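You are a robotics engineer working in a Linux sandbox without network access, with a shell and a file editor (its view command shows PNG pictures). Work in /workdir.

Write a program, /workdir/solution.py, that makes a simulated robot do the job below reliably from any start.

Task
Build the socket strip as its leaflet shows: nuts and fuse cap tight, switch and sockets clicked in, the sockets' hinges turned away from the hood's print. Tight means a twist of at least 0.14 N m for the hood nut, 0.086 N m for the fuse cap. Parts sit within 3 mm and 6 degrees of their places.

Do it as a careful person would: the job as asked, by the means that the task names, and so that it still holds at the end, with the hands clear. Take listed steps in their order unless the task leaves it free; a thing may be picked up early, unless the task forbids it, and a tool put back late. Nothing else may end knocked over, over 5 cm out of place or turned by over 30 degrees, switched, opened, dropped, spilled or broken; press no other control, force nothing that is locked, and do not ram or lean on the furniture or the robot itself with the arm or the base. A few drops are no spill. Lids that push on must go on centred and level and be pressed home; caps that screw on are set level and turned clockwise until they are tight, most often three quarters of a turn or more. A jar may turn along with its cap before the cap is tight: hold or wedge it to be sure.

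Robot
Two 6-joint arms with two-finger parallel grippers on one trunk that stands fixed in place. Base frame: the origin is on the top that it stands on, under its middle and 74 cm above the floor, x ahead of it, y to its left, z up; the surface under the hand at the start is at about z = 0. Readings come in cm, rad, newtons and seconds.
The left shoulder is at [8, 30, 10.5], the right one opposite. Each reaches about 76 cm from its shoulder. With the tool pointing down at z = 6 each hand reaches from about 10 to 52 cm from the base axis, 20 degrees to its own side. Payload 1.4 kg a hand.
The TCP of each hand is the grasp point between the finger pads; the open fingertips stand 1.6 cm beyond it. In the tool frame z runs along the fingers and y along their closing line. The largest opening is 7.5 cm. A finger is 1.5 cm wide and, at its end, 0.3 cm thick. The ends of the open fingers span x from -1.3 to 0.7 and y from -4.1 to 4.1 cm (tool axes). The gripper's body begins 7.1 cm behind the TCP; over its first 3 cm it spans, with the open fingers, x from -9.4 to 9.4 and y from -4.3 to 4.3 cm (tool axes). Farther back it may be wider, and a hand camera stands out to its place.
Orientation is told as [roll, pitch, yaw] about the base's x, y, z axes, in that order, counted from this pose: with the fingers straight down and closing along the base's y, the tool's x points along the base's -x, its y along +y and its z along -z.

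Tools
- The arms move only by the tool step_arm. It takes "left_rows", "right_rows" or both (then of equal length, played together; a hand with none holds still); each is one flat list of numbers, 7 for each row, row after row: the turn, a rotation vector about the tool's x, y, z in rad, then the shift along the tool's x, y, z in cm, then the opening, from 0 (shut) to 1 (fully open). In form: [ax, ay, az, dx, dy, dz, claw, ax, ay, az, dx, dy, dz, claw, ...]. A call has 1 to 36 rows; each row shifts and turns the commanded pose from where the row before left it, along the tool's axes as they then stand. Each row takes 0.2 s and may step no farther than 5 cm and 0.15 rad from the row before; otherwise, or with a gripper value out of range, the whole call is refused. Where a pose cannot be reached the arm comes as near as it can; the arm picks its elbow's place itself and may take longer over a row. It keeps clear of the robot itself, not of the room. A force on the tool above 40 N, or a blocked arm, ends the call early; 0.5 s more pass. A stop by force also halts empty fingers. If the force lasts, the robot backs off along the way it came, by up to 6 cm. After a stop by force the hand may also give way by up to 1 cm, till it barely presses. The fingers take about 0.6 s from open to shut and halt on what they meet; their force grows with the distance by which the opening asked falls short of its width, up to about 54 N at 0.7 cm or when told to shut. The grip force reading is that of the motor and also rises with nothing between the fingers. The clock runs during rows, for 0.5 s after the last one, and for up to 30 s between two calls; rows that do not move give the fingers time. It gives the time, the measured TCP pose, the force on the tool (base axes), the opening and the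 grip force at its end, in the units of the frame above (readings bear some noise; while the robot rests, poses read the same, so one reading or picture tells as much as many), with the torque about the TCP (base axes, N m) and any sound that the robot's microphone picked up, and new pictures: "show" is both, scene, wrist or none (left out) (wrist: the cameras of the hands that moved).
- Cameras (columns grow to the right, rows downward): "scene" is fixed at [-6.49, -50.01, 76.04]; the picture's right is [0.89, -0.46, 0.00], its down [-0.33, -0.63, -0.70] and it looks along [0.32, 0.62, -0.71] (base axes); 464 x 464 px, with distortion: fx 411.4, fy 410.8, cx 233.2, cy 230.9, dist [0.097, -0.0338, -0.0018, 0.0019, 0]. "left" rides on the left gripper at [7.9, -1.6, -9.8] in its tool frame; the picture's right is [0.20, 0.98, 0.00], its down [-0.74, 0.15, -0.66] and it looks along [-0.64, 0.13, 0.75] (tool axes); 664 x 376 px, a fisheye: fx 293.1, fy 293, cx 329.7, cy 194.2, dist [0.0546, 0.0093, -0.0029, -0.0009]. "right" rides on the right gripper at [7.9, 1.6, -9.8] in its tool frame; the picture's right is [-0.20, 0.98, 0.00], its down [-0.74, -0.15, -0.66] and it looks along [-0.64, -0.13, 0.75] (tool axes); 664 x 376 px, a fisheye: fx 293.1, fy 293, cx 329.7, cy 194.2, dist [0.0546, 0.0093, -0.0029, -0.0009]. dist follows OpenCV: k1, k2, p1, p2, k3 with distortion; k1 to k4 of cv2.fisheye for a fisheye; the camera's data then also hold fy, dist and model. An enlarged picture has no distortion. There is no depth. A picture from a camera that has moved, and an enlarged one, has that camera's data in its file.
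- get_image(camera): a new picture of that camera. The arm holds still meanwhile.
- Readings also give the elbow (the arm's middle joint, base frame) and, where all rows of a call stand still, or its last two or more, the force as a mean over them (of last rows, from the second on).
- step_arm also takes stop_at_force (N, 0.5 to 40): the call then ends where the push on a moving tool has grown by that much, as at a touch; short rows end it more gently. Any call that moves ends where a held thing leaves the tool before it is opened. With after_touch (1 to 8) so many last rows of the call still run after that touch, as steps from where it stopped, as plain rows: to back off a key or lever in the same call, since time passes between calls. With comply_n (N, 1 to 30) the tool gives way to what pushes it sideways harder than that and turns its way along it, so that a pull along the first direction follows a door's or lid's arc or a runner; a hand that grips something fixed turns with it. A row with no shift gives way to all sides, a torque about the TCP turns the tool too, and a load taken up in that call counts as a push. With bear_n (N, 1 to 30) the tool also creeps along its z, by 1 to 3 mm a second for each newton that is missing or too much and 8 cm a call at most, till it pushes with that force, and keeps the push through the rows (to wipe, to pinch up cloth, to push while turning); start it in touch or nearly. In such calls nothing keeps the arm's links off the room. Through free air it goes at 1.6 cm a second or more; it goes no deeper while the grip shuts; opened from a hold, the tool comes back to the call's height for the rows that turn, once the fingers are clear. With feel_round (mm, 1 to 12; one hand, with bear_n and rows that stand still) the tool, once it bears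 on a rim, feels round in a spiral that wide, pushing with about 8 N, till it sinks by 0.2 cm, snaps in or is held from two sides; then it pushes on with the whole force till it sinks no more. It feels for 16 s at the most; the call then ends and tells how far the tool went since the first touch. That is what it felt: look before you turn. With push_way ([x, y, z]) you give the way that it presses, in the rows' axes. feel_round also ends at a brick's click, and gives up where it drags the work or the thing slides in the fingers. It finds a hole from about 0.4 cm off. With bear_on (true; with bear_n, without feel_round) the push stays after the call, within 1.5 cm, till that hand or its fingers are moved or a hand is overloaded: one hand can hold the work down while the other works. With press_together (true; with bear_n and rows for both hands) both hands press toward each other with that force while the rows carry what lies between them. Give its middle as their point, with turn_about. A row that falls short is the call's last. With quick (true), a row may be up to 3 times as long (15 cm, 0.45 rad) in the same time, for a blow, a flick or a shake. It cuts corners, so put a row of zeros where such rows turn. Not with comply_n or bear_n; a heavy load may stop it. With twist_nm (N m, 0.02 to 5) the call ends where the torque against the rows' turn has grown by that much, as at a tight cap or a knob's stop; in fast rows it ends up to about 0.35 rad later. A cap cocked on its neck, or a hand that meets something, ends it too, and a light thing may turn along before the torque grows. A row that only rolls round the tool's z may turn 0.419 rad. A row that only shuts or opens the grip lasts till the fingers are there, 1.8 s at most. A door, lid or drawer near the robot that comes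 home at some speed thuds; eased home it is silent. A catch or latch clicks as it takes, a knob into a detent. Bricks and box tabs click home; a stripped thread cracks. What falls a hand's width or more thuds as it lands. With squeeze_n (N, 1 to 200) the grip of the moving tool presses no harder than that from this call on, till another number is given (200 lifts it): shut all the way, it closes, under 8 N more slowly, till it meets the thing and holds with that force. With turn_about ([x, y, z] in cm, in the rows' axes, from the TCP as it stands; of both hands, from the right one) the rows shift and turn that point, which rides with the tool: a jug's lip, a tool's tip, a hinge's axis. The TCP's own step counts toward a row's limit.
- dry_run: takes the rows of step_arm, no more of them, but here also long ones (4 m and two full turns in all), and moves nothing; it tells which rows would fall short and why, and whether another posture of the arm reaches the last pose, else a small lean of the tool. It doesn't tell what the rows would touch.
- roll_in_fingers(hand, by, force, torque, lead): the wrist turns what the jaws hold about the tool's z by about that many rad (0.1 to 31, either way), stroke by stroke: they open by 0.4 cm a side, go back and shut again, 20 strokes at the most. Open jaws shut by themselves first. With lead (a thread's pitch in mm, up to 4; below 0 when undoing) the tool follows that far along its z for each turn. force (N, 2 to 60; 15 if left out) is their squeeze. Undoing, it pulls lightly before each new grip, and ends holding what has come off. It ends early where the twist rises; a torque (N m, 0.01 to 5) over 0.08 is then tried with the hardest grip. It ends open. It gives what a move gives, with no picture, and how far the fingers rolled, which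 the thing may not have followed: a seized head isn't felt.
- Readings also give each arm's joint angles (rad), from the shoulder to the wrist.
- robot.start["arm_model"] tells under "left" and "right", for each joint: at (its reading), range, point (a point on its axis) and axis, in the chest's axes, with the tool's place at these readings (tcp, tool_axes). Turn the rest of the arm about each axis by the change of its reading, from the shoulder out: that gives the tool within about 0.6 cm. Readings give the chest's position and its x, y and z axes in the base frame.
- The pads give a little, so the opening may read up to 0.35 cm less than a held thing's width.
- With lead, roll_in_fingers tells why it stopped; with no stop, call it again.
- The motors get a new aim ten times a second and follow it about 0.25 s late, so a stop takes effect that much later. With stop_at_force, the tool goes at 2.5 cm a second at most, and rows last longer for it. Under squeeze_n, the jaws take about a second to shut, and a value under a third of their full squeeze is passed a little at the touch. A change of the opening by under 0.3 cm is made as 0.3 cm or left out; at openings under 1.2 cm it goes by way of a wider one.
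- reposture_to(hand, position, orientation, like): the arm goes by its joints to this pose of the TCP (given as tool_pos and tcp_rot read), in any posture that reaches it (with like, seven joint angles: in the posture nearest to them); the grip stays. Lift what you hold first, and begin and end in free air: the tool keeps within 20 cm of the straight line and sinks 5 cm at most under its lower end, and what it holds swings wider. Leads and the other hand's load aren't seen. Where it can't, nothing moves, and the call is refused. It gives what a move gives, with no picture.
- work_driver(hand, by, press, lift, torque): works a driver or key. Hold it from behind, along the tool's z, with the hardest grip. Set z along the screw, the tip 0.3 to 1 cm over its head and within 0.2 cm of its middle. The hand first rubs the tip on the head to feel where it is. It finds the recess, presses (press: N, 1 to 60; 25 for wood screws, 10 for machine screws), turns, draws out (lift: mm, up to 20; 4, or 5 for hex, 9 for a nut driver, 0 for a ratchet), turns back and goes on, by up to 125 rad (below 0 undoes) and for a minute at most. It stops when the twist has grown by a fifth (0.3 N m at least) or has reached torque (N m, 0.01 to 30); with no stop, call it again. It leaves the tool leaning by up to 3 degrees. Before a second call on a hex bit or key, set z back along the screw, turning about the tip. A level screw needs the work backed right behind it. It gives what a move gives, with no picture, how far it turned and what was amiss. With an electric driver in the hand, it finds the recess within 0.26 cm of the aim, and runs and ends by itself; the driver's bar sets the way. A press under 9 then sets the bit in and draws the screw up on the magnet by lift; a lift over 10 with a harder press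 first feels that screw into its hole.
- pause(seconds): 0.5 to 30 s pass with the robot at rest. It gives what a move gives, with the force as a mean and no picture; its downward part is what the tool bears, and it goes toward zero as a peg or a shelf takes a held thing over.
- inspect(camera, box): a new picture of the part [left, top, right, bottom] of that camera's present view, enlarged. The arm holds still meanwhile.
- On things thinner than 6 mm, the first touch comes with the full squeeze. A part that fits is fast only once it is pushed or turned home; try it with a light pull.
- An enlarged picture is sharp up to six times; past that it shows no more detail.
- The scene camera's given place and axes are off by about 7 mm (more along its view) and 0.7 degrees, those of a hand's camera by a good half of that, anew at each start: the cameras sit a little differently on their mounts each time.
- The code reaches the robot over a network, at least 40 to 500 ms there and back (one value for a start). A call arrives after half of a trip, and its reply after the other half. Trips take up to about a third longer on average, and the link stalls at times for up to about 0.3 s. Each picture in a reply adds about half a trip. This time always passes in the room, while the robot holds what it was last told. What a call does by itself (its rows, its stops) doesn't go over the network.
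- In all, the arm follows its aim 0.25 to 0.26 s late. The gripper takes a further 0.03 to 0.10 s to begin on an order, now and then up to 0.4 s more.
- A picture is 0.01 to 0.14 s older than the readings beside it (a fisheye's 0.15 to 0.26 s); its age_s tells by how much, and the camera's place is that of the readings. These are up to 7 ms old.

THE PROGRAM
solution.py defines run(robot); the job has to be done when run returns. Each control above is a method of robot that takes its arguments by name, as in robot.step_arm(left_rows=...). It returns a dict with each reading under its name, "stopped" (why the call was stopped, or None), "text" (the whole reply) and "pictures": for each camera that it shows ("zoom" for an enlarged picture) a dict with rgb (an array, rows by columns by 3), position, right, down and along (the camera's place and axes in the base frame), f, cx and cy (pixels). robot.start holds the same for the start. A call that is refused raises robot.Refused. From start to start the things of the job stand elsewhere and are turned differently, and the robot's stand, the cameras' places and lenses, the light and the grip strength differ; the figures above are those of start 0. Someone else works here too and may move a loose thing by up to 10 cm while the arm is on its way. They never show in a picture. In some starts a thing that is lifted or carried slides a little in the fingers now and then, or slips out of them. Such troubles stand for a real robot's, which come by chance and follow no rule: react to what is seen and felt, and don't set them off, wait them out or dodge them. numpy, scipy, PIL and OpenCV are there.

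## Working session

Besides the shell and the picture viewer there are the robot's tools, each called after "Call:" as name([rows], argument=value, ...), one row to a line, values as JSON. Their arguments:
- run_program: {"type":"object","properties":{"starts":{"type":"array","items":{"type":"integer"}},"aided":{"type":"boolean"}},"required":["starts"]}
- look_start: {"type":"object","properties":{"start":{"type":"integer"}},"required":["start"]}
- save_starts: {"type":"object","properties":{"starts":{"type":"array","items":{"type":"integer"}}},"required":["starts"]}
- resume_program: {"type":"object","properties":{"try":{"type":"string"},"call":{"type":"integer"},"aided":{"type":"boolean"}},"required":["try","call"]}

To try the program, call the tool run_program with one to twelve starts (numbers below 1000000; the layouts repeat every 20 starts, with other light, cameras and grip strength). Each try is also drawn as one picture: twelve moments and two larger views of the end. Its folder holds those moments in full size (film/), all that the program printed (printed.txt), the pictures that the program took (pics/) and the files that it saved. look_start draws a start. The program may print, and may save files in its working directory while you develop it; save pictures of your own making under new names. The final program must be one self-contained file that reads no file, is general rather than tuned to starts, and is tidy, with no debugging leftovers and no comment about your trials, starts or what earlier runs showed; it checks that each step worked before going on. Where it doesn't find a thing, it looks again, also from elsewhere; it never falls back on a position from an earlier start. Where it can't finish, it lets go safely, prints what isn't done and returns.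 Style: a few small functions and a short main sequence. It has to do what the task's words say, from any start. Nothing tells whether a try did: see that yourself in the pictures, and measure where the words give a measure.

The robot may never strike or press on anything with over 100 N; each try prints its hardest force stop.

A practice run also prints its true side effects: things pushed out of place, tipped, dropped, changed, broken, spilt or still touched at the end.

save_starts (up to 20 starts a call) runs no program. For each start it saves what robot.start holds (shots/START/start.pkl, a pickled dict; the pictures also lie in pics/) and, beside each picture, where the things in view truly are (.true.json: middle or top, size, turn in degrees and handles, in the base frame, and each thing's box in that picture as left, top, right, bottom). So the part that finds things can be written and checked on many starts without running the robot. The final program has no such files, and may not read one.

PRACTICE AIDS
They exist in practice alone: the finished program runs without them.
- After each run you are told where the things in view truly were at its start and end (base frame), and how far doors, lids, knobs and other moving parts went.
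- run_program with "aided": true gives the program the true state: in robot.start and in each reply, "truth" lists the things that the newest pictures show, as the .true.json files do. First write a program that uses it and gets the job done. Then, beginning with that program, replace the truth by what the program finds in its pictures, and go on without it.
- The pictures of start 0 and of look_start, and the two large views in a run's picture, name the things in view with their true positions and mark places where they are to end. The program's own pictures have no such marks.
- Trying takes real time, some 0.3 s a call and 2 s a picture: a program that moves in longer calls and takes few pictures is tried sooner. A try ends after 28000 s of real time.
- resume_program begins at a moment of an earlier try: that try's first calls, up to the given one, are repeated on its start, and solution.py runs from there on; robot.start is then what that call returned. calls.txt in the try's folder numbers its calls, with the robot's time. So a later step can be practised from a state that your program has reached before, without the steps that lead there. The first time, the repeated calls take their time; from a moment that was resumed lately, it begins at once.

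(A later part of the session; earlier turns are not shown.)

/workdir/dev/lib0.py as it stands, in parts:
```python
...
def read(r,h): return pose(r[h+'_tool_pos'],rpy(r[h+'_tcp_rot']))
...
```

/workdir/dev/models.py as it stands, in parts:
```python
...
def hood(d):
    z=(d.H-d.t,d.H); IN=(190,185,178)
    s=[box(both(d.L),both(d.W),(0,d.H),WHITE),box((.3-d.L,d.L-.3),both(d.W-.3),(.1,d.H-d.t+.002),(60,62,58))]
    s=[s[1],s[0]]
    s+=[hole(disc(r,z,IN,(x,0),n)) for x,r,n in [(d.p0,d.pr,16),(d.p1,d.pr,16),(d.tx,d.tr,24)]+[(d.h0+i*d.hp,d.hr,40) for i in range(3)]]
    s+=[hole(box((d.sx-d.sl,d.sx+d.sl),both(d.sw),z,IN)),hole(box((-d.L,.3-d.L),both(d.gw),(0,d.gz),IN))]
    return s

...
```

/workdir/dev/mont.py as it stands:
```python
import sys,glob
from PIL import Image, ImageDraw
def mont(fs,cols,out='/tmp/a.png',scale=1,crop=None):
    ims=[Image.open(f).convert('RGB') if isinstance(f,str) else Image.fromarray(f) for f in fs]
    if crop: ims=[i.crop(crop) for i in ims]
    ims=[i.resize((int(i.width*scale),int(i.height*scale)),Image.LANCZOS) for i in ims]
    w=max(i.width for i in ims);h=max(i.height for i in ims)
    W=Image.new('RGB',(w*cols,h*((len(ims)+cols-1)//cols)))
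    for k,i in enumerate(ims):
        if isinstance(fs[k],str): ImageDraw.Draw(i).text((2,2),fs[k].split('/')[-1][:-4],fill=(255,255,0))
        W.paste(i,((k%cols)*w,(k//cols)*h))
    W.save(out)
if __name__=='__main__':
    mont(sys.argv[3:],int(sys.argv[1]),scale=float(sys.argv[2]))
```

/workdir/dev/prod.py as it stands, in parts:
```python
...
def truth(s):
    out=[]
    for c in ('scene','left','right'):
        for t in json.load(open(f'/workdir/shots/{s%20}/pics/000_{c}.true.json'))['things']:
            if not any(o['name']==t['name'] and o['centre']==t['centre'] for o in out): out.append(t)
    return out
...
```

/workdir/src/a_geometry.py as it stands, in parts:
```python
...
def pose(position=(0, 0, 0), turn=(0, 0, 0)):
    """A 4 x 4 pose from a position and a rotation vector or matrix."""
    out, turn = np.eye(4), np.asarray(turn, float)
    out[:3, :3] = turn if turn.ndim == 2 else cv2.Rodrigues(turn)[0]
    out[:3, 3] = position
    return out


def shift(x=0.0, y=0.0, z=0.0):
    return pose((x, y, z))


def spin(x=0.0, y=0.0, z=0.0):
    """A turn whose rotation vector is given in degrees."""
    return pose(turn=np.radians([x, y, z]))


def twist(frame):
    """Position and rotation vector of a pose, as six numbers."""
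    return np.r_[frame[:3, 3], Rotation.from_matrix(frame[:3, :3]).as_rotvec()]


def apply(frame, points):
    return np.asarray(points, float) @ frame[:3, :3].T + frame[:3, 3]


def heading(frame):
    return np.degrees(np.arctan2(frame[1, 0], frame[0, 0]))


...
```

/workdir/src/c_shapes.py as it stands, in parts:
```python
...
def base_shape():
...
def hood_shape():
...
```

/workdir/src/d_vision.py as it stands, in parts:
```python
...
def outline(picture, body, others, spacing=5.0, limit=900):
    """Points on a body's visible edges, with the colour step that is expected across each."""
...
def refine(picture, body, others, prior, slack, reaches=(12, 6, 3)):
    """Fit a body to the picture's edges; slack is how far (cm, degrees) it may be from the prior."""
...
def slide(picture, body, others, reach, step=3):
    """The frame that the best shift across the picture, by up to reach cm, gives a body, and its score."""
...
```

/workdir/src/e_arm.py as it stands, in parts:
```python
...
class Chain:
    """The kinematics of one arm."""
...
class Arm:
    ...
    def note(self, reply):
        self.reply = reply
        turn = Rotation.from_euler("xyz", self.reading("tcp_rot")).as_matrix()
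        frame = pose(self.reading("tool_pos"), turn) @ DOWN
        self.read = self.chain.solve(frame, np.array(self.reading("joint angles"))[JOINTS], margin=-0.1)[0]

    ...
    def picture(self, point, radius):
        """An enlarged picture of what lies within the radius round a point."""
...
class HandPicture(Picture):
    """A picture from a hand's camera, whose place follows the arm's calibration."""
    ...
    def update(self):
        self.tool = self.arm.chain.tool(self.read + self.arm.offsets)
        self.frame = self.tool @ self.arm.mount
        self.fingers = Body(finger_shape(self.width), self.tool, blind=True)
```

Call:
run_program(starts=[0,2,5,7,9,12,17,19], aided=true)

```text
start 0: the program ran to its end; ended at 39 s after 40 calls; force stops 0; side effects: none; picture: runs/013_start0/film.png
truly, at the start (base frame, cm): strip base middle [31.3, 8.7, 2.9], turned -88.0 degrees; brown bus bar middle [21.2, 31.3, 0.7], turned 8.0 degrees; green bus bar middle [26.9, 41.9, 0.7], turned 155.0 degrees; blue bus bar middle [12.4, -0.3, 0.7], turned -77.0 degrees; terminal block middle [38.3, 40.4, 0.8], turned 26.0 degrees; strip gland middle [19.3, -2.5, 1.2], turned -101.0 degrees; strip hood middle [40.9, 8.1, 1.9], turned -93.0 degrees; cartridge fuse middle [34.1, 32.5, 2.0], turned -70.0 degrees; hood nut middle [15.8, -17.5, 0.6], turned 98.0 degrees; hood nut middle [18.2, 16.7, 0.6], turned -29.0 degrees; snap-in socket middle [21.5, -16.2, 1.8], turned 88.0 degrees; snap-in socket middle [31.3, -14.9, 1.8], turned 122.0 degrees; snap-in socket middle [39.4, -18.5, 1.8], turned -104.0 degrees; rocker switch middle [40.7, 29.2, 1.4], turned -117.0 degrees; fuse cap middle [19.3, -8.6, 0.8], turned -79.0 degrees; rail nut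 middle [40.3, -30.5, 0.9], turned -90.0 degrees
truly, at the end (base frame, cm): strip base middle [31.3, 8.7, 2.9], turned -88.0 degrees; brown bus bar middle [21.2, 31.3, 0.7], turned 8.0 degrees; green bus bar middle [26.9, 41.9, 0.7], turned 155.0 degrees; blue bus bar middle [12.4, -0.3, 0.7], turned -77.0 degrees; terminal block middle [38.3, 40.4, 0.8], turned 26.0 degrees; strip gland middle [19.3, -2.5, 1.2], turned -101.0 degrees; strip hood middle [40.9, 8.1, 1.9], turned -93.0 degrees; cartridge fuse middle [34.1, 32.5, 2.0], turned -70.0 degrees; hood nut middle [18.2, 16.7, 0.6], turned -29.0 degrees; snap-in socket middle [21.5, -16.2, 1.8], turned 88.0 degrees; snap-in socket middle [31.3, -14.9, 1.8], turned 122.0 degrees; snap-in socket middle [39.4, -18.5, 1.8], turned -104.0 degrees; rocker switch middle [40.7, 29.2, 1.4], turned -117.0 degrees; fuse cap middle [19.3, -8.6, 0.8], turned -79.0 degrees; fuse block middle [34.1, 32.5, 0.7], turned -70.0 degrees; scrap tray middle [22.8, 52.0, 1.8], turned -90.0 degrees
truly, parts that move: socket lid turns from 0 (shut) to 115 (open) degrees: -0 at the start, -0 to -0 on the way, -0 at the end

start 2: the program ran to its end; ended at 29 s after 40 calls; force stops 0; side effects: none; picture: runs/013_start2/film.png
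truly, at the start (base frame, cm): strip base middle [33.5, 14.6, 2.9], turned -96.0 degrees; brown bus bar middle [28.9, 36.3, 0.7], turned 4.0 degrees; green bus bar middle [46.1, 42.7, 0.7], turned -178.0 degrees; blue bus bar middle [29.8, 33.2, 0.7], turned -3.0 degrees; terminal block middle [22.3, 23.5, 0.8], turned 75.0 degrees; strip gland middle [19.9, 18.0, 1.2], turned -22.0 degrees; strip hood middle [46.6, 12.4, 1.9], turned 81.0 degrees; cartridge fuse middle [50.7, 34.8, 2.0], turned -88.0 degrees; hood nut middle [52.9, -10.6, 0.6], turned 116.0 degrees; hood nut middle [40.6, -12.9, 0.6], turned -101.0 degrees; snap-in socket middle [14.8, -6.8, 1.8], turned -42.0 degrees; snap-in socket middle [12.1, 3.0, 1.8], turned -52.0 degrees; snap-in socket middle [34.5, -11.7, 1.8], turned 22.0 degrees; rocker switch middle [21.1, 10.8, 1.4], turned 124.0 degrees; fuse cap middle [24.8, -17.0, 0.8], turned 140.0 degrees; rail nut middle [40.3, -30.5, 0.9], turned -90.0 degrees
truly, at the end (base frame, cm): strip base middle [33.5, 14.6, 2.9], turned -96.0 degrees; brown bus bar middle [28.9, 36.3, 0.7], turned 4.0 degrees; green bus bar middle [46.1, 42.7, 0.7], turned -178.0 degrees; blue bus bar middle [29.8, 33.2, 0.7], turned -3.0 degrees; terminal block middle [22.3, 23.5, 0.8], turned 75.0 degrees; strip gland middle [19.9, 18.0, 1.2], turned -22.0 degrees; strip hood middle [46.6, 12.4, 1.9], turned 81.0 degrees; cartridge fuse middle [50.7, 34.8, 2.0], turned -88.0 degrees; hood nut middle [52.9, -10.6, 0.6], turned 116.0 degrees; hood nut middle [40.6, -12.9, 0.6], turned -101.0 degrees; snap-in socket middle [14.8, -6.8, 1.8], turned -42.0 degrees; snap-in socket middle [12.1, 3.0, 1.8], turned -52.0 degrees; snap-in socket middle [34.5, -11.7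, 1.8], turned 22.0 degrees; rocker switch middle [21.1, 10.8, 1.4], turned 124.0 degrees; fuse cap middle [24.8, -17.0, 0.8], turned 140.0 degrees; socket lid middle [11.9, 2.9, 3.5], turned to -0.0 degrees (shut 0.0, open 115.0)
truly, parts that move: socket lid turns from 0 (shut) to 115 (open) degrees: -0 at the start, -0 to -0 on the way, -0 at the end

start 5: the program ran to its end; ended at 27 s after 40 calls; force stops 0; side effects: none; picture: runs/013_start5/film.png
truly, at the start (base frame, cm): strip base middle [32.6, 12.3, 2.9], turned -96.0 degrees; brown bus bar middle [27.4, 35.1, 0.7], turned 22.0 degrees; green bus bar middle [53.5, 37.8, 0.7], turned 92.0 degrees; blue bus bar middle [53.5, 13.2, 0.7], turned 91.0 degrees; terminal block middle [28.9, 43.2, 0.8], turned 63.0 degrees; strip gland middle [18.1, 7.3, 1.2], turned 61.0 degrees; strip hood middle [45.3, 10.7, 1.9], turned -86.0 degrees; cartridge fuse middle [46.2, 30.8, 2.0], turned -85.0 degrees; hood nut middle [22.5, -17.4, 0.6], turned 30.0 degrees; hood nut middle [24.1, 14.3, 0.6], turned 106.0 degrees; snap-in socket middle [12.8, -8.2, 1.8], turned 77.0 degrees; snap-in socket middle [51.4, -14.7, 1.8], turned -39.0 degrees; snap-in socket middle [33.3, -13.9, 1.8], turned 74.0 degrees; rocker switch middle [26.4, -11.8, 1.4], turned 78.0 degrees; fuse cap middle [19.1, 21.7, 0.8], turned 51.0 degrees; rail nut middle [40.3, -30.5, 0.9], turned -90.0 degrees
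truly, at the end (base frame, cm): strip base middle [32.6, 12.3, 2.9], turned -96.0 degrees; brown bus bar middle [27.4, 35.1, 0.7], turned 22.0 degrees; green bus bar middle [53.5, 37.8, 0.7], turned 92.0 degrees; blue bus bar middle [53.5, 13.2, 0.7], turned 91.0 degrees; terminal block middle [28.9, 43.2, 0.8], turned 63.0 degrees; strip gland middle [18.1, 7.3, 1.2], turned 61.0 degrees; strip hood middle [45.3, 10.7, 1.9], turned -86.0 degrees; cartridge fuse middle [46.2, 30.8, 2.0], turned -85.0 degrees; hood nut middle [24.1, 14.3, 0.6], turned 106.0 degrees; snap-in socket middle [12.8, -8.2, 1.8], turned 77.0 degrees; snap-in socket middle [51.4, -14.7, 1.8], turned -39.0 degrees; snap-in socket middle [33.3, -13.9, 1.8], turned 74.0 degrees; rocker switch middle [26.4, -11.8, 1.4], turned 78.0 degrees; fuse cap middle [19.1, 21.7, 0.8], turned 51.0 degrees; scrap tray middle [22.8, 52.0, 1.8], turned -90.0 degrees; socket lid middle [33.5, -13.9, 3.5], turned to -0.0 degrees (shut 0.0, open 115.0)
truly, parts that move: socket lid turns from 0 (shut) to 115 (open) degrees: -0 at the start, -0 to -0 on the way, -0 at the end

start 7: the program ran to its end; ended at 27 s after 40 calls; force stops 0; side effects: none; picture: runs/013_start7/film.png
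truly, at the start (base frame, cm): strip base middle [32.5, 13.1, 2.9], turned -96.0 degrees; brown bus bar middle [36.0, 41.4, 0.7], turned -119.0 degrees; green bus bar middle [49.3, 40.1, 0.7], turned 13.0 degrees; blue bus bar middle [21.2, 34.0, 0.7], turned 13.0 degrees; terminal block middle [13.4, -5.4, 0.8], turned -16.0 degrees; strip gland middle [22.5, 19.8, 1.2], turned 58.0 degrees; strip hood middle [44.2, 10.9, 1.9], turned -89.0 degrees; cartridge fuse middle [44.4, 30.7, 2.0], turned -100.0 degrees; hood nut middle [18.1, 3.5, 0.6], turned 54.0 degrees; hood nut middle [20.0, 12.6, 0.6], turned 119.0 degrees; snap-in socket middle [38.8, -9.7, 1.8], turned -167.0 degrees; snap-in socket middle [53.1, -17.9, 1.8], turned 68.0 degrees; snap-in socket middle [1.8, -11.6, 1.8], turned -110.0 degrees; rocker switch middle [16.4, -13.0, 1.4], turned 53.0 degrees; fuse cap middle [47.4, -11.4, 0.8], turned -54.0 degrees; rail nut middle [40.3, -30.5, 0.9], turned -90.0 degrees
truly, at the end (base frame, cm): strip base middle [32.5, 13.1, 2.9], turned -96.0 degrees; brown bus bar middle [36.0, 41.4, 0.7], turned -119.0 degrees; green bus bar middle [49.3, 40.1, 0.7], turned 13.0 degrees; blue bus bar middle [21.2, 34.0, 0.7], turned 13.0 degrees; terminal block middle [13.4, -5.4, 0.8], turned -16.0 degrees; strip gland middle [22.5, 19.8, 1.2], turned 58.0 degrees; strip hood middle [44.2, 10.9, 1.9], turned -89.0 degrees; cartridge fuse middle [44.4, 30.7, 2.0], turned -100.0 degrees; hood nut middle [18.1, 3.5, 0.6], turned 54.0 degrees; hood nut middle [20.0, 12.6, 0.6], turned 119.0 degrees; snap-in socket middle [38.8, -9.7, 1.8], turned -167.0 degrees; snap-in socket middle [53.1, -17.9, 1.8], turned 68.0 degrees; snap-in socket middle [1.8, -11.6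, 1.8], turned -110.0 degrees; fuse cap middle [47.4, -11.4, 0.8], turned -54.0 degrees; scrap tray middle [22.8, 52.0, 1.8], turned -90.0 degrees; socket lid middle [38.7, -9.5, 3.5], turned to -0.0 degrees (shut 0.0, open 115.0)
truly, parts that move: socket lid turns from 0 (shut) to 115 (open) degrees: -0 at the start, -0 to -0 on the way, -0 at the end

start 9: the program ran to its end; ended at 34 s after 40 calls; force stops 0; side effects: none; picture: runs/013_start9/film.png
truly, at the start (base frame, cm): strip base middle [33.6, 31.6, 2.9], turned -95.0 degrees; brown bus bar middle [35.7, 61.9, 0.7], turned 108.0 degrees; green bus bar middle [13.2, 49.1, 0.7], turned 81.0 degrees; blue bus bar middle [30.2, 52.0, 0.7], turned 4.0 degrees; terminal block middle [12.1, 37.2, 0.8], turned -1.0 degrees; strip gland middle [45.7, 59.7, 1.2], turned 39.0 degrees; strip hood middle [46.5, 26.1, 1.9], turned -97.0 degrees; cartridge fuse middle [43.6, 49.7, 2.0], turned -78.0 degrees; hood nut middle [22.6, 42.3, 0.6], turned -72.0 degrees; hood nut middle [12.0, 23.0, 0.6], turned 19.0 degrees; snap-in socket middle [13.6, 5.9, 1.8], turned -166.0 degrees; snap-in socket middle [22.6, 6.3, 1.8], turned -55.0 degrees; snap-in socket middle [22.0, 33.0, 1.8], turned 90.0 degrees; rocker switch middle [18.5, 24.5, 1.4], turned 132.0 degrees; fuse cap middle [33.0, 9.0, 0.8], turned -81.0 degrees; breaker box cover middle [45.2, -34.0, 3.8], turned -90.0 degrees
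truly, at the end (base frame, cm): strip base middle [33.6, 31.6, 2.9], turned -95.0 degrees; brown bus bar middle [35.7, 61.9, 0.7], turned 108.0 degrees; green bus bar middle [13.2, 49.1, 0.7], turned 81.0 degrees; blue bus bar middle [30.2, 52.0, 0.7], turned 4.0 degrees; terminal block middle [12.1, 37.2, 0.8], turned -1.0 degrees; strip gland middle [45.7, 59.7, 1.2], turned 39.0 degrees; strip hood middle [46.5, 26.1, 1.9], turned -97.0 degrees; cartridge fuse middle [43.6, 49.7, 2.0], turned -78.0 degrees; hood nut middle [22.6, 42.3, 0.6], turned -72.0 degrees; hood nut middle [12.0, 23.0, 0.6], turned 19.0 degrees; snap-in socket middle [13.6, 5.9, 1.8], turned -166.0 degrees; snap-in socket middle [22.6, 6.3, 1.8], turned -55.0 degrees; snap-in socket middle [22.0, 33.0, 1.8], turned 90.0 degrees; rocker switch middle [18.5, 24.5, 1.4], turned 132.0 degrees; fuse cap middle [33.0, 9.0, 0.8], turned -81.0 degrees; socket lid middle [22.4, 6.2, 3.5], turned to -0.0 degrees (shut 0.0, open 115.0)
truly, parts that move: socket lid turns from 0 (shut) to 115 (open) degrees: -0 at the start, -0 to -0 on the way, -0 at the end

start 12: the program ran to its end; ended at 24 s after 40 calls; force stops 0; side effects: none; picture: runs/013_start12/film.png
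truly, at the start (base frame, cm): strip base middle [31.0, 28.4, 2.9], turned 106.0 degrees; brown bus bar middle [28.8, 55.5, 0.7], turned 0.0 degrees; green bus bar middle [42.6, 60.1, 0.7], turned -6.0 degrees; blue bus bar middle [16.6, 52.7, 0.7], turned -71.0 degrees; terminal block middle [30.3, 50.9, 0.8], turned 32.0 degrees; strip gland middle [9.6, 45.4, 1.2], turned -16.0 degrees; strip hood middle [43.3, 31.5, 1.9], turned -90.0 degrees; cartridge fuse middle [41.6, 51.1, 2.0], turned -104.0 degrees; hood nut middle [53.3, 27.9, 0.6], turned -160.0 degrees; hood nut middle [53.6, 19.1, 0.6], turned -82.0 degrees; snap-in socket middle [17.6, 31.8, 1.8], turned 159.0 degrees; snap-in socket middle [14.0, 20.0, 1.8], turned -178.0 degrees; snap-in socket middle [30.8, 6.8, 1.8], turned -105.0 degrees; rocker switch middle [12.1, 6.5, 1.4], turned -91.0 degrees; fuse cap middle [47.4, 11.9, 0.8], turned 152.0 degrees; breaker box cover middle [45.2, -34.0, 3.8], turned -90.0 degrees
truly, at the end (base frame, cm): strip base middle [31.0, 28.4, 2.9], turned 106.0 degrees; brown bus bar middle [28.8, 55.5, 0.7], turned 0.0 degrees; green bus bar middle [42.6, 60.1, 0.7], turned -6.0 degrees; blue bus bar middle [16.6, 52.7, 0.7], turned -71.0 degrees; terminal block middle [30.3, 50.9, 0.8], turned 32.0 degrees; strip gland middle [9.6, 45.4, 1.2], turned -16.0 degrees; strip hood middle [43.3, 31.5, 1.9], turned -90.0 degrees; cartridge fuse middle [41.6, 51.1, 2.0], turned -104.0 degrees; hood nut middle [53.3, 27.9, 0.6], turned -160.0 degrees; hood nut middle [53.6, 19.1, 0.6], turned -82.0 degrees; snap-in socket middle [17.6, 31.8, 1.8], turned 159.0 degrees; snap-in socket middle [14.0, 20.0, 1.8], turned -178.0 degrees; snap-in socket middle [30.8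, 6.8, 1.8], turned -105.0 degrees; rocker switch middle [12.1, 6.5, 1.4], turned -91.0 degrees; fuse cap middle [47.4, 11.9, 0.8], turned 152.0 degrees; socket lid middle [30.6, 6.9, 3.5], turned to -0.0 degrees (shut 0.0, open 115.0)
truly, parts that move: socket lid turns from 0 (shut) to 115 (open) degrees: -0 at the start, -0 to -0 on the way, -0 at the end

start 17: the program ran to its end; ended at 25 s after 40 calls; force stops 0; side effects: none; picture: runs/013_start17/film.png
truly, at the start (base frame, cm): strip base middle [34.3, 21.5, 2.9], turned -90.0 degrees; brown bus bar middle [30.4, 45.0, 0.7], turned -10.0 degrees; green bus bar middle [31.1, 49.4, 0.7], turned 0.0 degrees; blue bus bar middle [18.5, 35.7, 0.7], turned -106.0 degrees; terminal block middle [25.4, 15.2, 0.8], turned 86.0 degrees; strip gland middle [22.8, 22.4, 1.2], turned 14.0 degrees; strip hood middle [46.4, 16.3, 1.9], turned 85.0 degrees; cartridge fuse middle [43.1, 38.2, 2.0], turned -67.0 degrees; hood nut middle [17.5, 5.5, 0.6], turned -31.0 degrees; snap-in socket middle [35.2, -6.7, 1.8], turned -94.0 degrees; snap-in socket middle [26.5, 0.3, 1.8], turned 164.0 degrees; snap-in socket middle [48.7, -8.6, 1.8], turned -112.0 degrees; rocker switch middle [25.0, 32.5, 1.4], turned -129.0 degrees; fuse cap middle [16.6, -5.9, 0.8], turned 87.0 degrees; rail nut middle [40.3, -20.5, 0.9], turned -90.0 degrees; cover nut middle [46.3, -23.5, 0.7], turned -90.0 degrees
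truly, at the end (base frame, cm): strip base middle [34.3, 21.5, 2.9], turned -90.0 degrees; brown bus bar middle [30.4, 45.0, 0.7], turned -10.0 degrees; green bus bar middle [31.1, 49.4, 0.7], turned 0.0 degrees; blue bus bar middle [18.5, 35.7, 0.7], turned -106.0 degrees; terminal block middle [25.4, 15.2, 0.8], turned 86.0 degrees; strip gland middle [22.8, 22.4, 1.2], turned 14.0 degrees; strip hood middle [46.4, 16.3, 1.9], turned 85.0 degrees; cartridge fuse middle [43.1, 38.2, 2.0], turned -67.0 degrees; hood nut middle [17.5, 5.5, 0.6], turned -31.0 degrees; hood nut middle [19.1, 14.0, 0.6], turned -126.0 degrees; snap-in socket middle [35.2, -6.7, 1.8], turned -94.0 degrees; snap-in socket middle [26.5, 0.3, 1.8], turned 164.0 degrees; snap-in socket middle [48.7, -8.6, 1.8], turned -112.0 degrees; rocker switch middle [25.0, 32.5, 1.4], turned -129.0 degrees; fuse cap middle [16.6, -5.9, 0.8], turned 87.0 degrees; socket lid middle [26.5, 0.4, 3.5], turned to -0.0 degrees (shut 0.0, open 115.0)
truly, parts that move: socket lid turns from 0 (shut) to 115 (open) degrees: -0 at the start, -0 to -0 on the way, -0 at the end; socket lid turns from 0 (shut) to 115 (open) degrees: -0 at the start, -0 to -0 on the way, -0 at the end; socket lid turns from 0 (shut) to 115 (open) degrees: -0 at the start, -0 to -0 on the way, -0 at the end; socket lid turns from 0 (shut) to 115 (open) degrees: -0 at the start, -0 to -0 on the way, -0 at the end

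start 19: the program ran to its end; ended at 40 s after 40 calls; force stops 0; side effects: none; picture: runs/013_start19/film.png
truly, at the start (base frame, cm): strip base middle [26.6, 6.3, 2.9], turned -90.0 degrees; brown bus bar middle [23.1, 30.9, 0.7], turned -3.0 degrees; green bus bar middle [26.0, 35.2, 0.7], turned 0.0 degrees; blue bus bar middle [5.0, 16.2, 0.7], turned 154.0 degrees; terminal block middle [17.3, 0.0, 0.8], turned -137.0 degrees; strip gland middle [45.6, 4.1, 1.2], turned 111.0 degrees; strip hood middle [38.3, 6.5, 1.9], turned -90.0 degrees; cartridge fuse middle [47.4, 27.9, 2.0], turned -73.0 degrees; hood nut middle [14.9, 19.0, 0.6], turned -85.0 degrees; hood nut middle [7.8, -0.6, 0.6], turned -134.0 degrees; snap-in socket middle [18.5, -22.4, 1.8], turned 177.0 degrees; snap-in socket middle [16.2, -13.9, 1.8], turned -93.0 degrees; snap-in socket middle [45.0, -17.8, 1.8], turned 146.0 degrees; rocker switch middle [41.4, 25.6, 1.4], turned 100.0 degrees; fuse cap middle [20.0, 9.5, 0.8], turned -175.0 degrees; rail nut middle [35.3, -29.5, 0.9], turned -90.0 degrees
truly, at the end (base frame, cm): strip base middle [26.6, 6.3, 2.9], turned -90.0 degrees; brown bus bar middle [23.1, 30.9, 0.7], turned -3.0 degrees; green bus bar middle [26.0, 35.2, 0.7], turned 0.0 degrees; blue bus bar middle [5.0, 16.2, 0.7], turned 154.0 degrees; terminal block middle [17.3, 0.0, 0.8], turned -137.0 degrees; strip gland middle [45.6, 4.1, 1.2], turned 111.0 degrees; strip hood middle [38.3, 6.5, 1.9], turned -90.0 degrees; cartridge fuse middle [47.4, 27.9, 2.0], turned -73.0 degrees; hood nut middle [14.9, 19.0, 0.6], turned -85.0 degrees; hood nut middle [7.8, -0.6, 0.6], turned -134.0 degrees; snap-in socket middle [16.2,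 -13.9, 1.8], turned -93.0 degrees; snap-in socket middle [45.0, -17.8, 1.8], turned 146.0 degrees; rocker switch middle [41.4, 25.6, 1.4], turned 100.0 degrees; fuse cap middle [20.0, 9.5, 0.8], turned -175.0 degrees; scrap tray middle [17.8, 47.0, 1.8], turned -90.0 degrees; socket lid middle [16.0, -13.9, 3.5], turned to -0.0 degrees (shut 0.0, open 115.0)
truly, parts that move: socket lid turns from 0 (shut) to 115 (open) degrees: -0 at the start, -0 to -0 on the way, -0 at the end
```

```bash
cd /workdir; python3 dev/mont.py 5 .46 runs/013_start9/pics/*zoom.png
```

```text
(no output)
```

View /tmp/a.png

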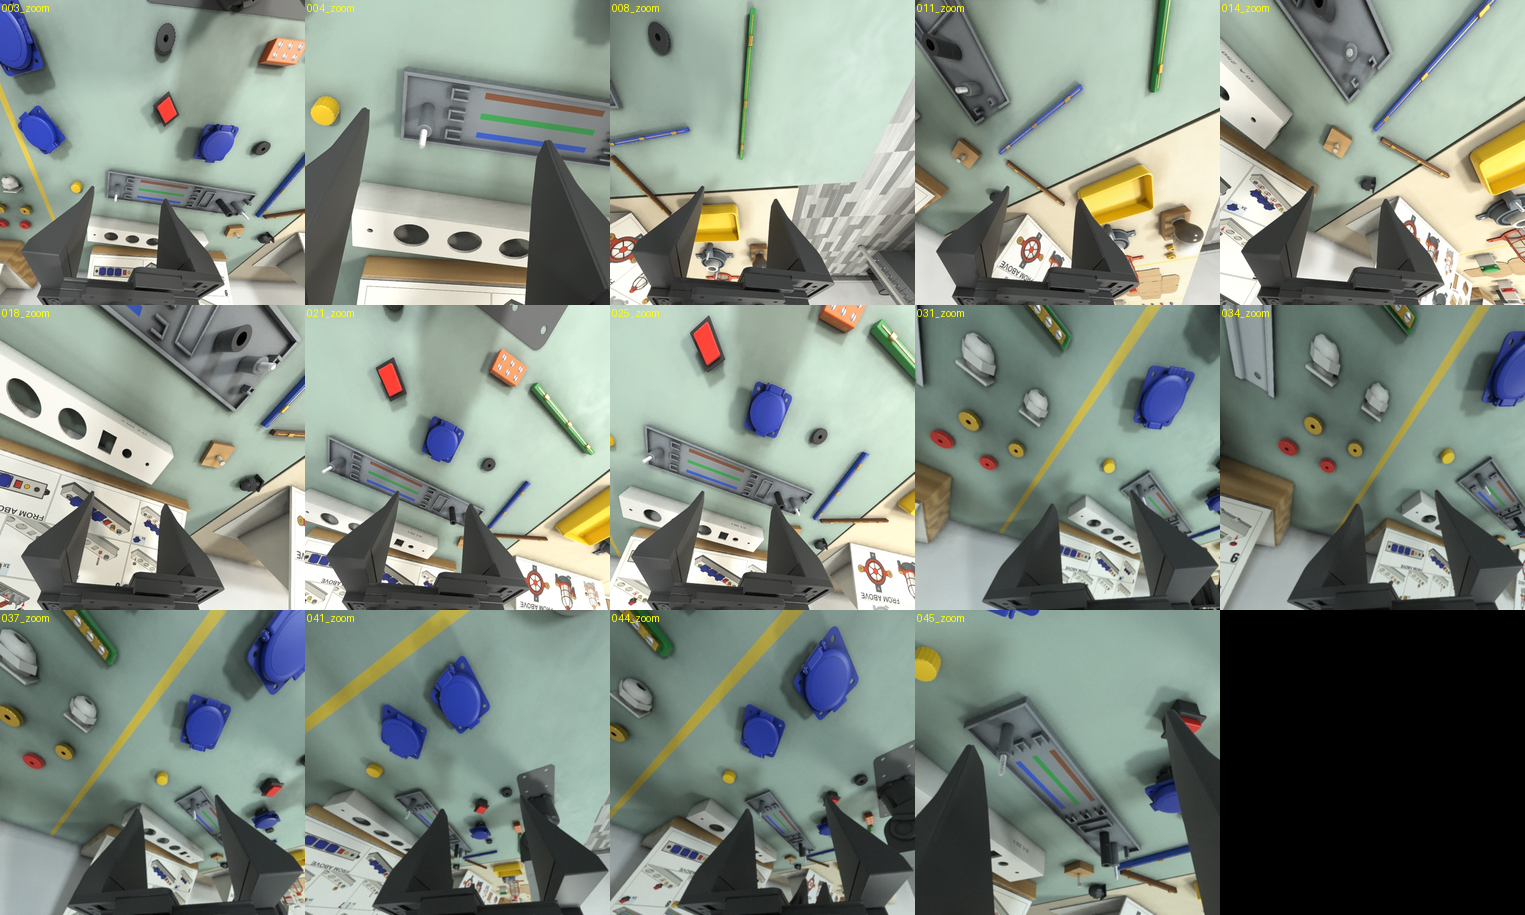

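```bash
cd /workdir
cat > src/f_parts.py <<'E'
# ---------------------------------------------------------------- the parts and where they lie


class Part:
    """A part of the kit. It lies at frame, or is held by an arm, or is seated in the strip."""

    def __init__(self, name, shape, symmetry):
        self.name, self.shape, self.symmetry = name, shape, symmetry
        self.size = np.ptp(shape.points, axis=0)
        self.frame = None

    @property
    def body(self):
        return Body(self.shape, self.frame)


def flat(frame):
    return shift(*frame[:2, 3]) @ spin(z=heading(frame))


class Calibration:
    """A Kalman filter over the arms' joint offsets and the places of the parts that lie on the table."""

    def __init__(self, arms, parts):
        self.arms = arms
        self.rows = {arm: slice(6 * i, 6 * i + 6) for i, arm in enumerate(arms)}
        self.rows.update({part: slice(12 + 3 * i, 15 + 3 * i) for i, part in enumerate(parts)})
        self.spread = np.diag([0.035 ** 2] * 12 + [9, 9, 0.1] * len(parts))

    def forget(self, part):
        rows = self.rows[part]
        self.spread[rows], self.spread[:, rows] = 0, 0
        self.spread[rows, rows] = np.diag([9, 9, 0.1])

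    def rates(self, picture, part):
        """How the part's pose as seen, less its pose as known, changes with the filter's numbers."""
        tool, motion = picture.arm.chain.motion(picture.read + picture.arm.offsets)
        shifts = motion[:3] + np.cross(motion[3:].T, part.frame[:3, 3] - tool[:3, 3]).T
        rates = np.zeros((6, len(self.spread)))
        rates[:, self.rows[picture.arm]] = np.vstack([part.frame[:3, :3].T @ shifts, part.frame[:3, :3].T @ motion[3:]])
        rates[[0, 1, 5], self.rows[part]] = -np.eye(3)
        return rates

    def slack(self, picture, part):
        """How far (cm, degrees) from its known pose the part may appear in the picture."""
        rates = self.rates(picture, part)
        spread = np.sqrt(np.diag(rates @ self.spread @ rates.T))
        return np.r_[spread[:3] + 0.1, np.degrees(spread[3:]) + 0.3]

    def learn(self, picture, part, fit):
        ray = apply(inv(part.frame), picture.eye) * 0.03 / part.size.max()
        noise = inv(fit.info) + np.diag([0.06 ** 2] * 3 + [(0.002 + 0.06 / part.size.max()) ** 2] * 3)
        noise[:3, :3] += np.outer(ray, ray)
        own = self.rows[picture.arm]
        self.spread[own, own] += 0.001 ** 2 * np.eye(6)
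        miss, rates = twist(inv(part.frame) @ fit.frame), self.rates(picture, part)
        if miss @ inv(rates @ self.spread @ rates.T + noise) @ miss > 30:
            self.forget(part)
        gain = self.spread @ rates.T @ inv(rates @ self.spread @ rates.T + noise)
        self.spread -= gain @ rates @ self.spread
        change = -gain @ miss
        for thing, rows in self.rows.items():
            if thing in self.arms:
                thing.offsets = thing.offsets + change[rows]
            elif thing.frame is not None:
                thing.frame = thing.frame @ pose([*change[rows][:2], 0], [0, 0, change[rows][2]])
        picture.update()


def find_fingers(picture):
    """Correct the place of a hand's camera by where the fingers show in its picture."""
    fingers = picture.fingers._replace(blind=False)
    _, frame = slide(picture, fingers, [], 1.3)
    fit = refine(picture, fingers._replace(frame=frame), [], frame, [0.6, 0.6, 0.6, 0.3, 0.3, 0.3], (20, 12, 6, 3))
    if fit.quality > 0.4:
        picture.arm.mount = inv(fit.frame) @ picture.frame
    return fit.quality
E
cat > dev/replay.py <<'E'
def load(run):
    D=pickle.load(open(f'/workdir/runs/{run}/log.pkl','rb'))
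    class R: start=D['start']
    arms={h:Arm(R,h) for h in ('left','right')}; pics=[]
    for name,k,r in D['log']:
        if 'left_tool_pos' in r:
            for a in arms.values(): a.note(r)
        if name=='inspect' and k['camera'] in arms: pics.append(HandPicture(arms[k['camera']],r['pictures']['zoom']))
    return D,list(arms.values()),pics
def truthframe(t): return shift(*t['centre'][:2])@spin(z=t['yaw'])
E
cat > /tmp/t1.py <<'E'
exec(open('/workdir/dev/prod.py').read()); exec(open('/workdir/dev/replay.py').read())
for s in (0,2,5,7,9,12,17,19):
    D,arms,pics=load(f'013_start{s}'); T={t['name']:t for t in truth(s)}
    out=[]
    for p in (pics[1],pics[-1]):
        m=p.arm.mount.copy(); q=find_fingers(p); out+=[round(q,2),twist(m@inv(p.arm.mount))[:3].round(2)]
    base=Part('base',base_shape(),1); hood=Part('hood',hood_shape(),1); cal=Calibration(arms,[base,hood])
    base.frame=truthframe(T['strip base']); hood.frame=truthframe(T['strip hood']); Q=[]; t=time.time()
    for p in pics:
      for part,other in ((base,hood),(hood,base)):
        p.update(); sl=cal.slack(p,part); oth=[p.fingers,other.body]
        if len(outline(p,part.body,oth).points)<120: Q.append('-'); continue
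        sc,F=slide(p,part.body,oth,min(2.5*sl[:3].max(),5))
        f=refine(p,Body(part.shape,F),oth,F,2*sl,(20,12,6,3) if sl[3]>1 else (8,4,3)); Q.append('%d'%(f.quality*100))
        if f.quality>.45: cal.learn(p,part,f)
    print(s,*out,' '.join(Q),round(time.time()-t,1)); print('   ',arms[0].offsets,arms[1].offsets,twist(inv(truthframe(T['strip base']))@base.frame)[[0,1,5]])
E
python3 /tmp/t1.py
```

```text
0 0.75 [-0.06  0.47  0.1 ] 0.63 [ 0.07 -0.11  0.9 ] 82 83 84 91 68 - 67 82 - 81 74 87 76 82 80 89 81 86 82 88 81 63 80 - 79 84 86 89 3.3
    [ 0.004 -0.002 -0.     0.001  0.029  0.022] [ 0.015  0.01  -0.013 -0.01   0.003 -0.034] [-0.247  0.115  0.014]
2 0.73 [0.01 0.06 0.4 ] 0.74 [-0.18 -0.57  0.85] 78 76 86 86 - - 67 74 - 70 69 80 70 76 78 79 80 86 83 84 64 85 61 44 77 83 85 86 3.1
    [ 0.05   0.002 -0.014 -0.092 -0.002  0.016] [-0.051  0.005  0.002  0.026 -0.013 -0.066] [ 1.287  1.899 -0.056]
5 0.75 [0.02 0.47 0.52] 0.77 [0.07 0.52 0.24] 81 78 87 92 - - 69 80 52 81 79 88 78 88 81 88 83 86 77 88 73 70 74 - 77 87 85 92 2.9
    [ 0.019 -0.005  0.008  0.005  0.001  0.045] [-0.005  0.004  0.015  0.051  0.038  0.026] [ 0.65  -0.535 -0.016]
7 0.75 [ 0.1  -0.26  0.17] 0.72 [ 0.16  0.45 -0.4 ] 84 86 88 92 - - 74 79 44 85 71 88 84 88 83 89 84 86 76 90 80 68 85 - 79 86 86 91 3.1
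    [ 0.034 -0.003  0.003 -0.008  0.005 -0.018] [-0.035  0.011  0.022  0.08   0.006  0.075] [ 0.586 -0.285 -0.041]
9 0.8 [-0.65  0.09  0.61] 0.66 [ 0.22  0.05 -0.25] 83 83 86 88 - - 58 - 57 80 66 80 80 80 79 80 79 85 80 - 81 84 72 79 76 82 77 82 3.2
    [-0.022 -0.006  0.005  0.008 -0.027 -0.012] [ 0.022  0.01  -0.006 -0.011  0.022 -0.017] [-0.178 -0.419  0.01 ]
12 0.8 [-0.15 -0.12  0.08] 0.74 [-0.01 -0.13 -0.5 ] 85 89 90 94 63 - 74 85 - 78 - 96 84 91 80 89 85 - 85 83 82 88 76 - 81 87 84 91 3.1
    [-0.052  0.005  0.01   0.099  0.037  0.013] [ 0.08   0.035 -0.058 -0.022  0.019 -0.021] [2.514 1.954 0.065]
17 0.63 [-0.22 -0.14 -0.41] 0.74 [ 0.29  0.03 -0.39] 76 77 87 85 - - 59 - 37 77 68 75 77 82 78 74 79 82 86 80 72 80 76 - 78 81 83 86 2.7
    [ 0.008 -0.004  0.005  0.016 -0.006 -0.004] [-0.002 -0.011  0.031  0.033 -0.001  0.021] [ 0.198 -0.539 -0.005]
19 0.74 [-0.27 -0.54  0.2 ] 0.61 [-0.36 -0.18  0.28] 78 72 74 82 63 75 63 76 - 88 - 94 71 76 78 78 80 80 - 89 84 76 78 81 76 76 75 81 2.7
    [-0.029 -0.006  0.013  0.019  0.008 -0.009] [ 0.047  0.011 -0.008 -0.044  0.023 -0.007] [-0.699  0.001  0.026]
```

```bash
cd /workdir && cat > /tmp/t1.py <<'E'
exec(open('/workdir/dev/prod.py').read()); exec(open('/workdir/dev/replay.py').read())
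for s in (12,):
    D,arms,pics=load(f'013_start{s}'); T={t['name']:t for t in truth(s)}
    for p in (pics[1],pics[-1]): q=find_fingers(p)
    base=Part('base',base_shape(),1); hood=Part('hood',hood_shape(),1); cal=Calibration(arms,[base,hood])
    fg=cal.forget; cal.forget=lambda p:(print('forget'),fg(p))
    base.frame=truthframe(T['strip base']); hood.frame=truthframe(T['strip hood']); Q=[]; t=time.time()
    for p in pics:
      for part,other in ((base,hood),):
        p.update(); sl=cal.slack(p,part); oth=[p.fingers,other.body]
        if len(outline(p,part.body,oth).points)<120: Q.append('-'); continue
        sc,F=slide(p,part.body,oth,min(2.5*sl[:3].max(),5))
        f=refine(p,Body(part.shape,F),oth,F,2*sl,(20,12,6,3) if sl[3]>1 else (8,4,3))
        m=twist(inv(part.frame)@f.frame); m0=twist(inv(truthframe(T['strip base']))@p.arm.chain.tool(p.read)@inv(p.tool)@f.frame)
        if f.quality>.45: cal.learn(p,part,f)
        print(p.arm.hand[0],m,p.arm.offsets,m0)
E
python3 /tmp/t1.py
```

```text
l [-2.486 -0.421 -0.113 -0.06   0.103  0.   ] [ 0.001  0.016  0.006  0.087  0.042 -0.002] [-2.486 -0.421 -0.113 -0.06   0.103  0.   ]
l [-0.015 -0.038 -0.004 -0.005  0.005 -0.004] [ 0.002  0.016  0.006  0.09   0.042 -0.008] [-2.482 -0.437 -0.08  -0.063  0.106 -0.001]
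l [ 0.749  1.025 -0.462  0.01  -0.011 -0.001] [-0.    -0.001  0.02   0.098  0.033  0.006] [ 4.326 -0.988 -1.286 -0.088 -0.08   0.001]
l [ 0.185  0.17  -0.013  0.006 -0.002 -0.004] [-0.017 -0.003  0.021  0.097  0.033  0.011] [ 2.712 -1.82  -1.284 -0.112 -0.028 -0.005]
l [-0.019  0.387 -0.3    0.011 -0.001 -0.001] [-0.01  -0.005  0.016  0.098  0.037  0.01 ] [-1.745 -0.776  0.018 -0.075  0.082 -0.003]
l [ 0.021 -0.19   0.161  0.001  0.002  0.006] [-0.012 -0.005  0.019  0.097  0.037  0.01 ] [-1.178 -1.413  0.057 -0.087  0.074  0.004]
r [-3.223 -2.445 -0.646  0.054  0.011 -0.052] [ 0.084 -0.001 -0.008 -0.036  0.018  0.005] [-1.501 -0.166 -0.646  0.053  0.012 -0.03 ]
r [ 0.35  -0.407  0.205  0.003 -0.006 -0.001] [ 0.084  0.009 -0.021 -0.033  0.019 -0.009] [-1.095 -0.438 -0.361  0.051 -0.    -0.032]
r [ 0.011  0.273  0.116  0.002 -0.001  0.003] [ 0.082  0.013 -0.027 -0.031  0.019 -0.009] [-1.709 -0.098 -0.738  0.049  0.013 -0.03 ]
r [-0.358  0.214  0.234  0.005 -0.008  0.004] [ 0.08   0.034 -0.058 -0.019  0.016 -0.02 ] [-2.781 -0.377 -1.067  0.044  0.022 -0.028]
r [-0.105  0.053 -0.047  0.013 -0.003 -0.002] [ 0.081  0.032 -0.055 -0.022  0.018 -0.019] [-2.324 -0.216 -1.011  0.055  0.018 -0.033]
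r [-0.013  0.033  0.058  0.002 -0.005  0.001] [ 0.081  0.034 -0.057 -0.021  0.019 -0.019] [-2.289 -0.232 -0.965  0.046  0.017 -0.031]
```

```bash
cd /workdir && cat > /tmp/t1.py <<'E'
exec(open('/workdir/dev/prod.py').read()); exec(open('/workdir/dev/replay.py').read())
ALL={}
for s in (0,2,5,7,9,12,17,19):
    D,arms,pics=load(f'013_start{s}'); T={t['name']:t for t in truth(s)}
    for p in (pics[1],pics[-1]): q=find_fingers(p)
    base=Part('base',base_shape(),1); hood=Part('hood',hood_shape(),1); cal=Calibration(arms,[base,hood])
    base.frame=truthframe(T['strip base']); hood.frame=truthframe(T['strip hood']); obs=[]
    for p in pics:
      for k,(part,other) in enumerate(((base,hood),(hood,base))):
        p.update(); sl=cal.slack(p,part); oth=[p.fingers,other.body]
        if len(outline(p,part.body,oth).points)<120: continue
        sc,F=slide(p,part.body,oth,min(2.5*sl[:3].max(),5))
        f=refine(p,Body(part.shape,F),oth,F,np.array([2,2,2,5,5,5.]),(20,12,6,3))
        if f.quality>.55: obs.append((arms.index(p.arm),p.read,k,inv(p.tool)@f.frame,f.info)); cal.learn(p,part,f)
    ALL[s]=(D['start'],obs,[truthframe(T[n]) for n in ('strip base','strip hood')])
pickle.dump(ALL,open('/tmp/obs.pkl','wb'))
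E
python3 /tmp/t1.py; cat > /tmp/t2.py <<'E'
exec(open('/workdir/dev/prod.py').read())
from scipy.optimize import least_squares
ALL=pickle.load(open('/tmp/obs.pkl','rb'))
for terms in ('','mount','mount flex'):
  print(terms)
  for s,(S,obs,TF) in ALL.items():
    C=[Chain(S,h) for h in ('left','right')]
    def load(c,q):
        T,J=c.motion(q); r=norm(apply(T,[-4.4,0,-12])[:2]-c.foot[:2]); return np.array([0,(r-30)/30,-np.cos(q[1]+q[2]-np.pi/2),0,0,0])
    G=[load(C[o[0]],o[1]) for o in obs]
    W=[np.linalg.cholesky(inv(inv(o[4])+np.diag([.06**2]*3+[.004**2]*3))).T for o in obs]
    def res(x):
        dq=x[:12].reshape(2,6); m=x[12:24].reshape(2,6)*('mount' in terms); fl=x[24:36].reshape(2,6)*('flex' in terms); ob=x[36:].reshape(2,3); r=[]
        for o,g,w in zip(obs,G,W):
            a=o[0]; F=C[a].tool(o[1]+dq[a]+fl[a]*g)@pose(m[a,:3],m[a,3:])@o[3]; B=TF[o[2]]@pose([*ob[o[2],:2],0],[0,0,ob[o[2],2]])
            r.append(w@twist(inv(B)@F))
        res.r=np.array(r)
        return np.r_[res.r.ravel(),x[:12]/.035,(x[12:24].reshape(2,6)/[.15,.15,.15,.007,.007,.007]).ravel(),x[24:36]/.02]
    x=least_squares(res,np.zeros(42)).x; res(x)
    print(s,'rms %.2f'%res.r.std(),x[:6],x[6:12],x[36:39],*([x[12:15].round(2),x[18:21].round(2)] if terms=='mount' else [x[[25,26,31,32]]] if terms else []))
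E
python3 /tmp/t2.py
```

```text
0 rms 1.69 [ 0.001  0.007 -0.013  0.011  0.027  0.022] [ 0.012  0.011 -0.019 -0.006 -0.001 -0.035] [-0.25   0.093  0.015]
2 rms 0.97 [ 0.048  0.006 -0.021 -0.088 -0.004  0.018] [-0.054  0.007 -0.007  0.032 -0.016 -0.066] [ 1.311  1.871 -0.055]
5 rms 1.96 [ 0.019 -0.002  0.001  0.013 -0.001  0.051] [-0.007  0.01  -0.     0.061  0.032  0.027] [ 0.584 -0.657 -0.015]
7 rms 3.07 [ 0.031  0.015 -0.02   0.011  0.005 -0.016] [-0.038  0.023 -0.005  0.094 -0.002  0.076] [ 0.587 -0.476 -0.039]
9 rms 0.89 [-0.017 -0.006  0.005  0.011 -0.025 -0.012] [ 0.021  0.01  -0.011 -0.007  0.017 -0.013] [-0.144 -0.48   0.007]
12 rms 2.56 [-0.041  0.024 -0.004  0.108  0.042  0.025] [ 0.077  0.029 -0.05  -0.023  0.016 -0.022] [2.402 1.947 0.063]
17 rms 2.17 [ 0.002 -0.     0.002  0.021 -0.    -0.003] [-0.003  0.005  0.001  0.043 -0.005  0.026] [-0.117 -0.54  -0.006]
19 rms 1.05 [-0.032 -0.004  0.009  0.023  0.005 -0.01 ] [ 0.043  0.013 -0.014 -0.04   0.018 -0.007] [-0.708 -0.042  0.026]
mount
0 rms 1.58 [ 0.004  0.013 -0.018  0.015  0.037  0.025] [ 0.019  0.012 -0.02  -0.007  0.004 -0.031] [-0.323  0.049  0.017] [0.18 0.01 0.  ] [ 0.01 -0.15 -0.  ]
2 rms 0.82 [ 0.046  0.009 -0.026 -0.079  0.002  0.017] [-0.047  0.008 -0.007  0.031 -0.009 -0.061] [ 1.321  1.808 -0.054] [ 0.02 -0.21  0.07] [ 0.08 -0.16 -0.03]
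5 rms 1.87 [ 0.026  0.005 -0.004  0.019  0.008  0.052] [-0.002  0.011  0.001  0.058  0.036  0.029] [ 0.554 -0.686 -0.015] [0.07 0.14 0.  ] [ 0.04 -0.13 -0.07]
7 rms 3.01 [ 0.038  0.018 -0.021  0.012  0.017 -0.012] [-0.038  0.026 -0.002  0.094 -0.001  0.075] [ 0.697 -0.545 -0.042] [ 0.06 -0.06 -0.05] [ 0.17  0.03 -0.08]
9 rms 0.83 [-0.017 -0.003  0.003  0.014 -0.022 -0.01 ] [ 0.02   0.01  -0.01  -0.007  0.015 -0.013] [-0.139 -0.511  0.008] [ 0.03  0.   -0.02] [-0.    0.01 -0.  ]
12 rms 2.24 [-0.042  0.038 -0.012  0.11   0.031  0.021] [ 0.079  0.017 -0.03  -0.035  0.015 -0.023] [2.521 2.096 0.067] [ 0.51  0.43 -0.07] [-0.1  -0.01 -0.01]
17 rms 2.12 [-0.     0.002  0.001  0.029  0.006 -0.004] [ 0.006  0.008 -0.001  0.043  0.002  0.03 ] [-0.251 -0.653 -0.004] [ 0.02 -0.04  0.  ] [ 0.   -0.16 -0.05]
19 rms 0.98 [-0.031  0.     0.004  0.03   0.01  -0.008] [ 0.044  0.013 -0.015 -0.039  0.017 -0.006] [-0.747 -0.074  0.026] [ 0.06 -0.06  0.03] [-0.02 -0.    0.02]
mount flex
0 rms 1.53 [ 0.002 -0.01   0.004  0.002  0.03   0.023] [ 0.019  0.012 -0.017 -0.006  0.004 -0.032] [-0.341  0.026  0.017] [ 0.025 -0.003 -0.     0.003]
2 rms 0.82 [ 0.046  0.007 -0.018 -0.08   0.001  0.017] [-0.047  0.005 -0.     0.029 -0.009 -0.061] [ 1.32   1.805 -0.054] [0.002 0.005 0.003 0.003]
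5 rms 1.86 [ 0.025 -0.008  0.004  0.012  0.004  0.052] [-0.001  0.015  0.     0.061  0.036  0.029] [ 0.551 -0.704 -0.014] [ 0.013 -0.004 -0.003  0.004]
7 rms 2.75 [ 0.034 -0.041  0.025 -0.021  0.001 -0.016] [-0.036  0.029 -0.001  0.098 -0.001  0.074] [ 0.678 -0.642 -0.04 ] [ 0.064 -0.017 -0.003  0.006]
9 rms 0.83 [-0.017 -0.008  0.007  0.011 -0.023 -0.011] [ 0.02   0.01  -0.007 -0.006  0.015 -0.013] [-0.142 -0.516  0.008] [ 0.006 -0.002  0.001  0.005]
12 rms 2.12 [-0.044 -0.004  0.026  0.088  0.026  0.02 ] [ 0.079  0.027 -0.024 -0.034  0.015 -0.024] [2.474 2.105 0.067] [ 0.053 -0.002 -0.019  0.007]
17 rms 2.06 [-0.007 -0.025  0.023  0.017 -0.002 -0.008] [0.009 0.006 0.002 0.042 0.002 0.029] [-0.327 -0.804 -0.001] [ 0.03  -0.007  0.002  0.001]
19 rms 0.98 [-0.032 -0.006  0.009  0.026  0.009 -0.009] [ 0.045  0.016 -0.018 -0.038  0.017 -0.006] [-0.756 -0.078  0.026] [ 0.007 -0.003 -0.002 -0.001]
```

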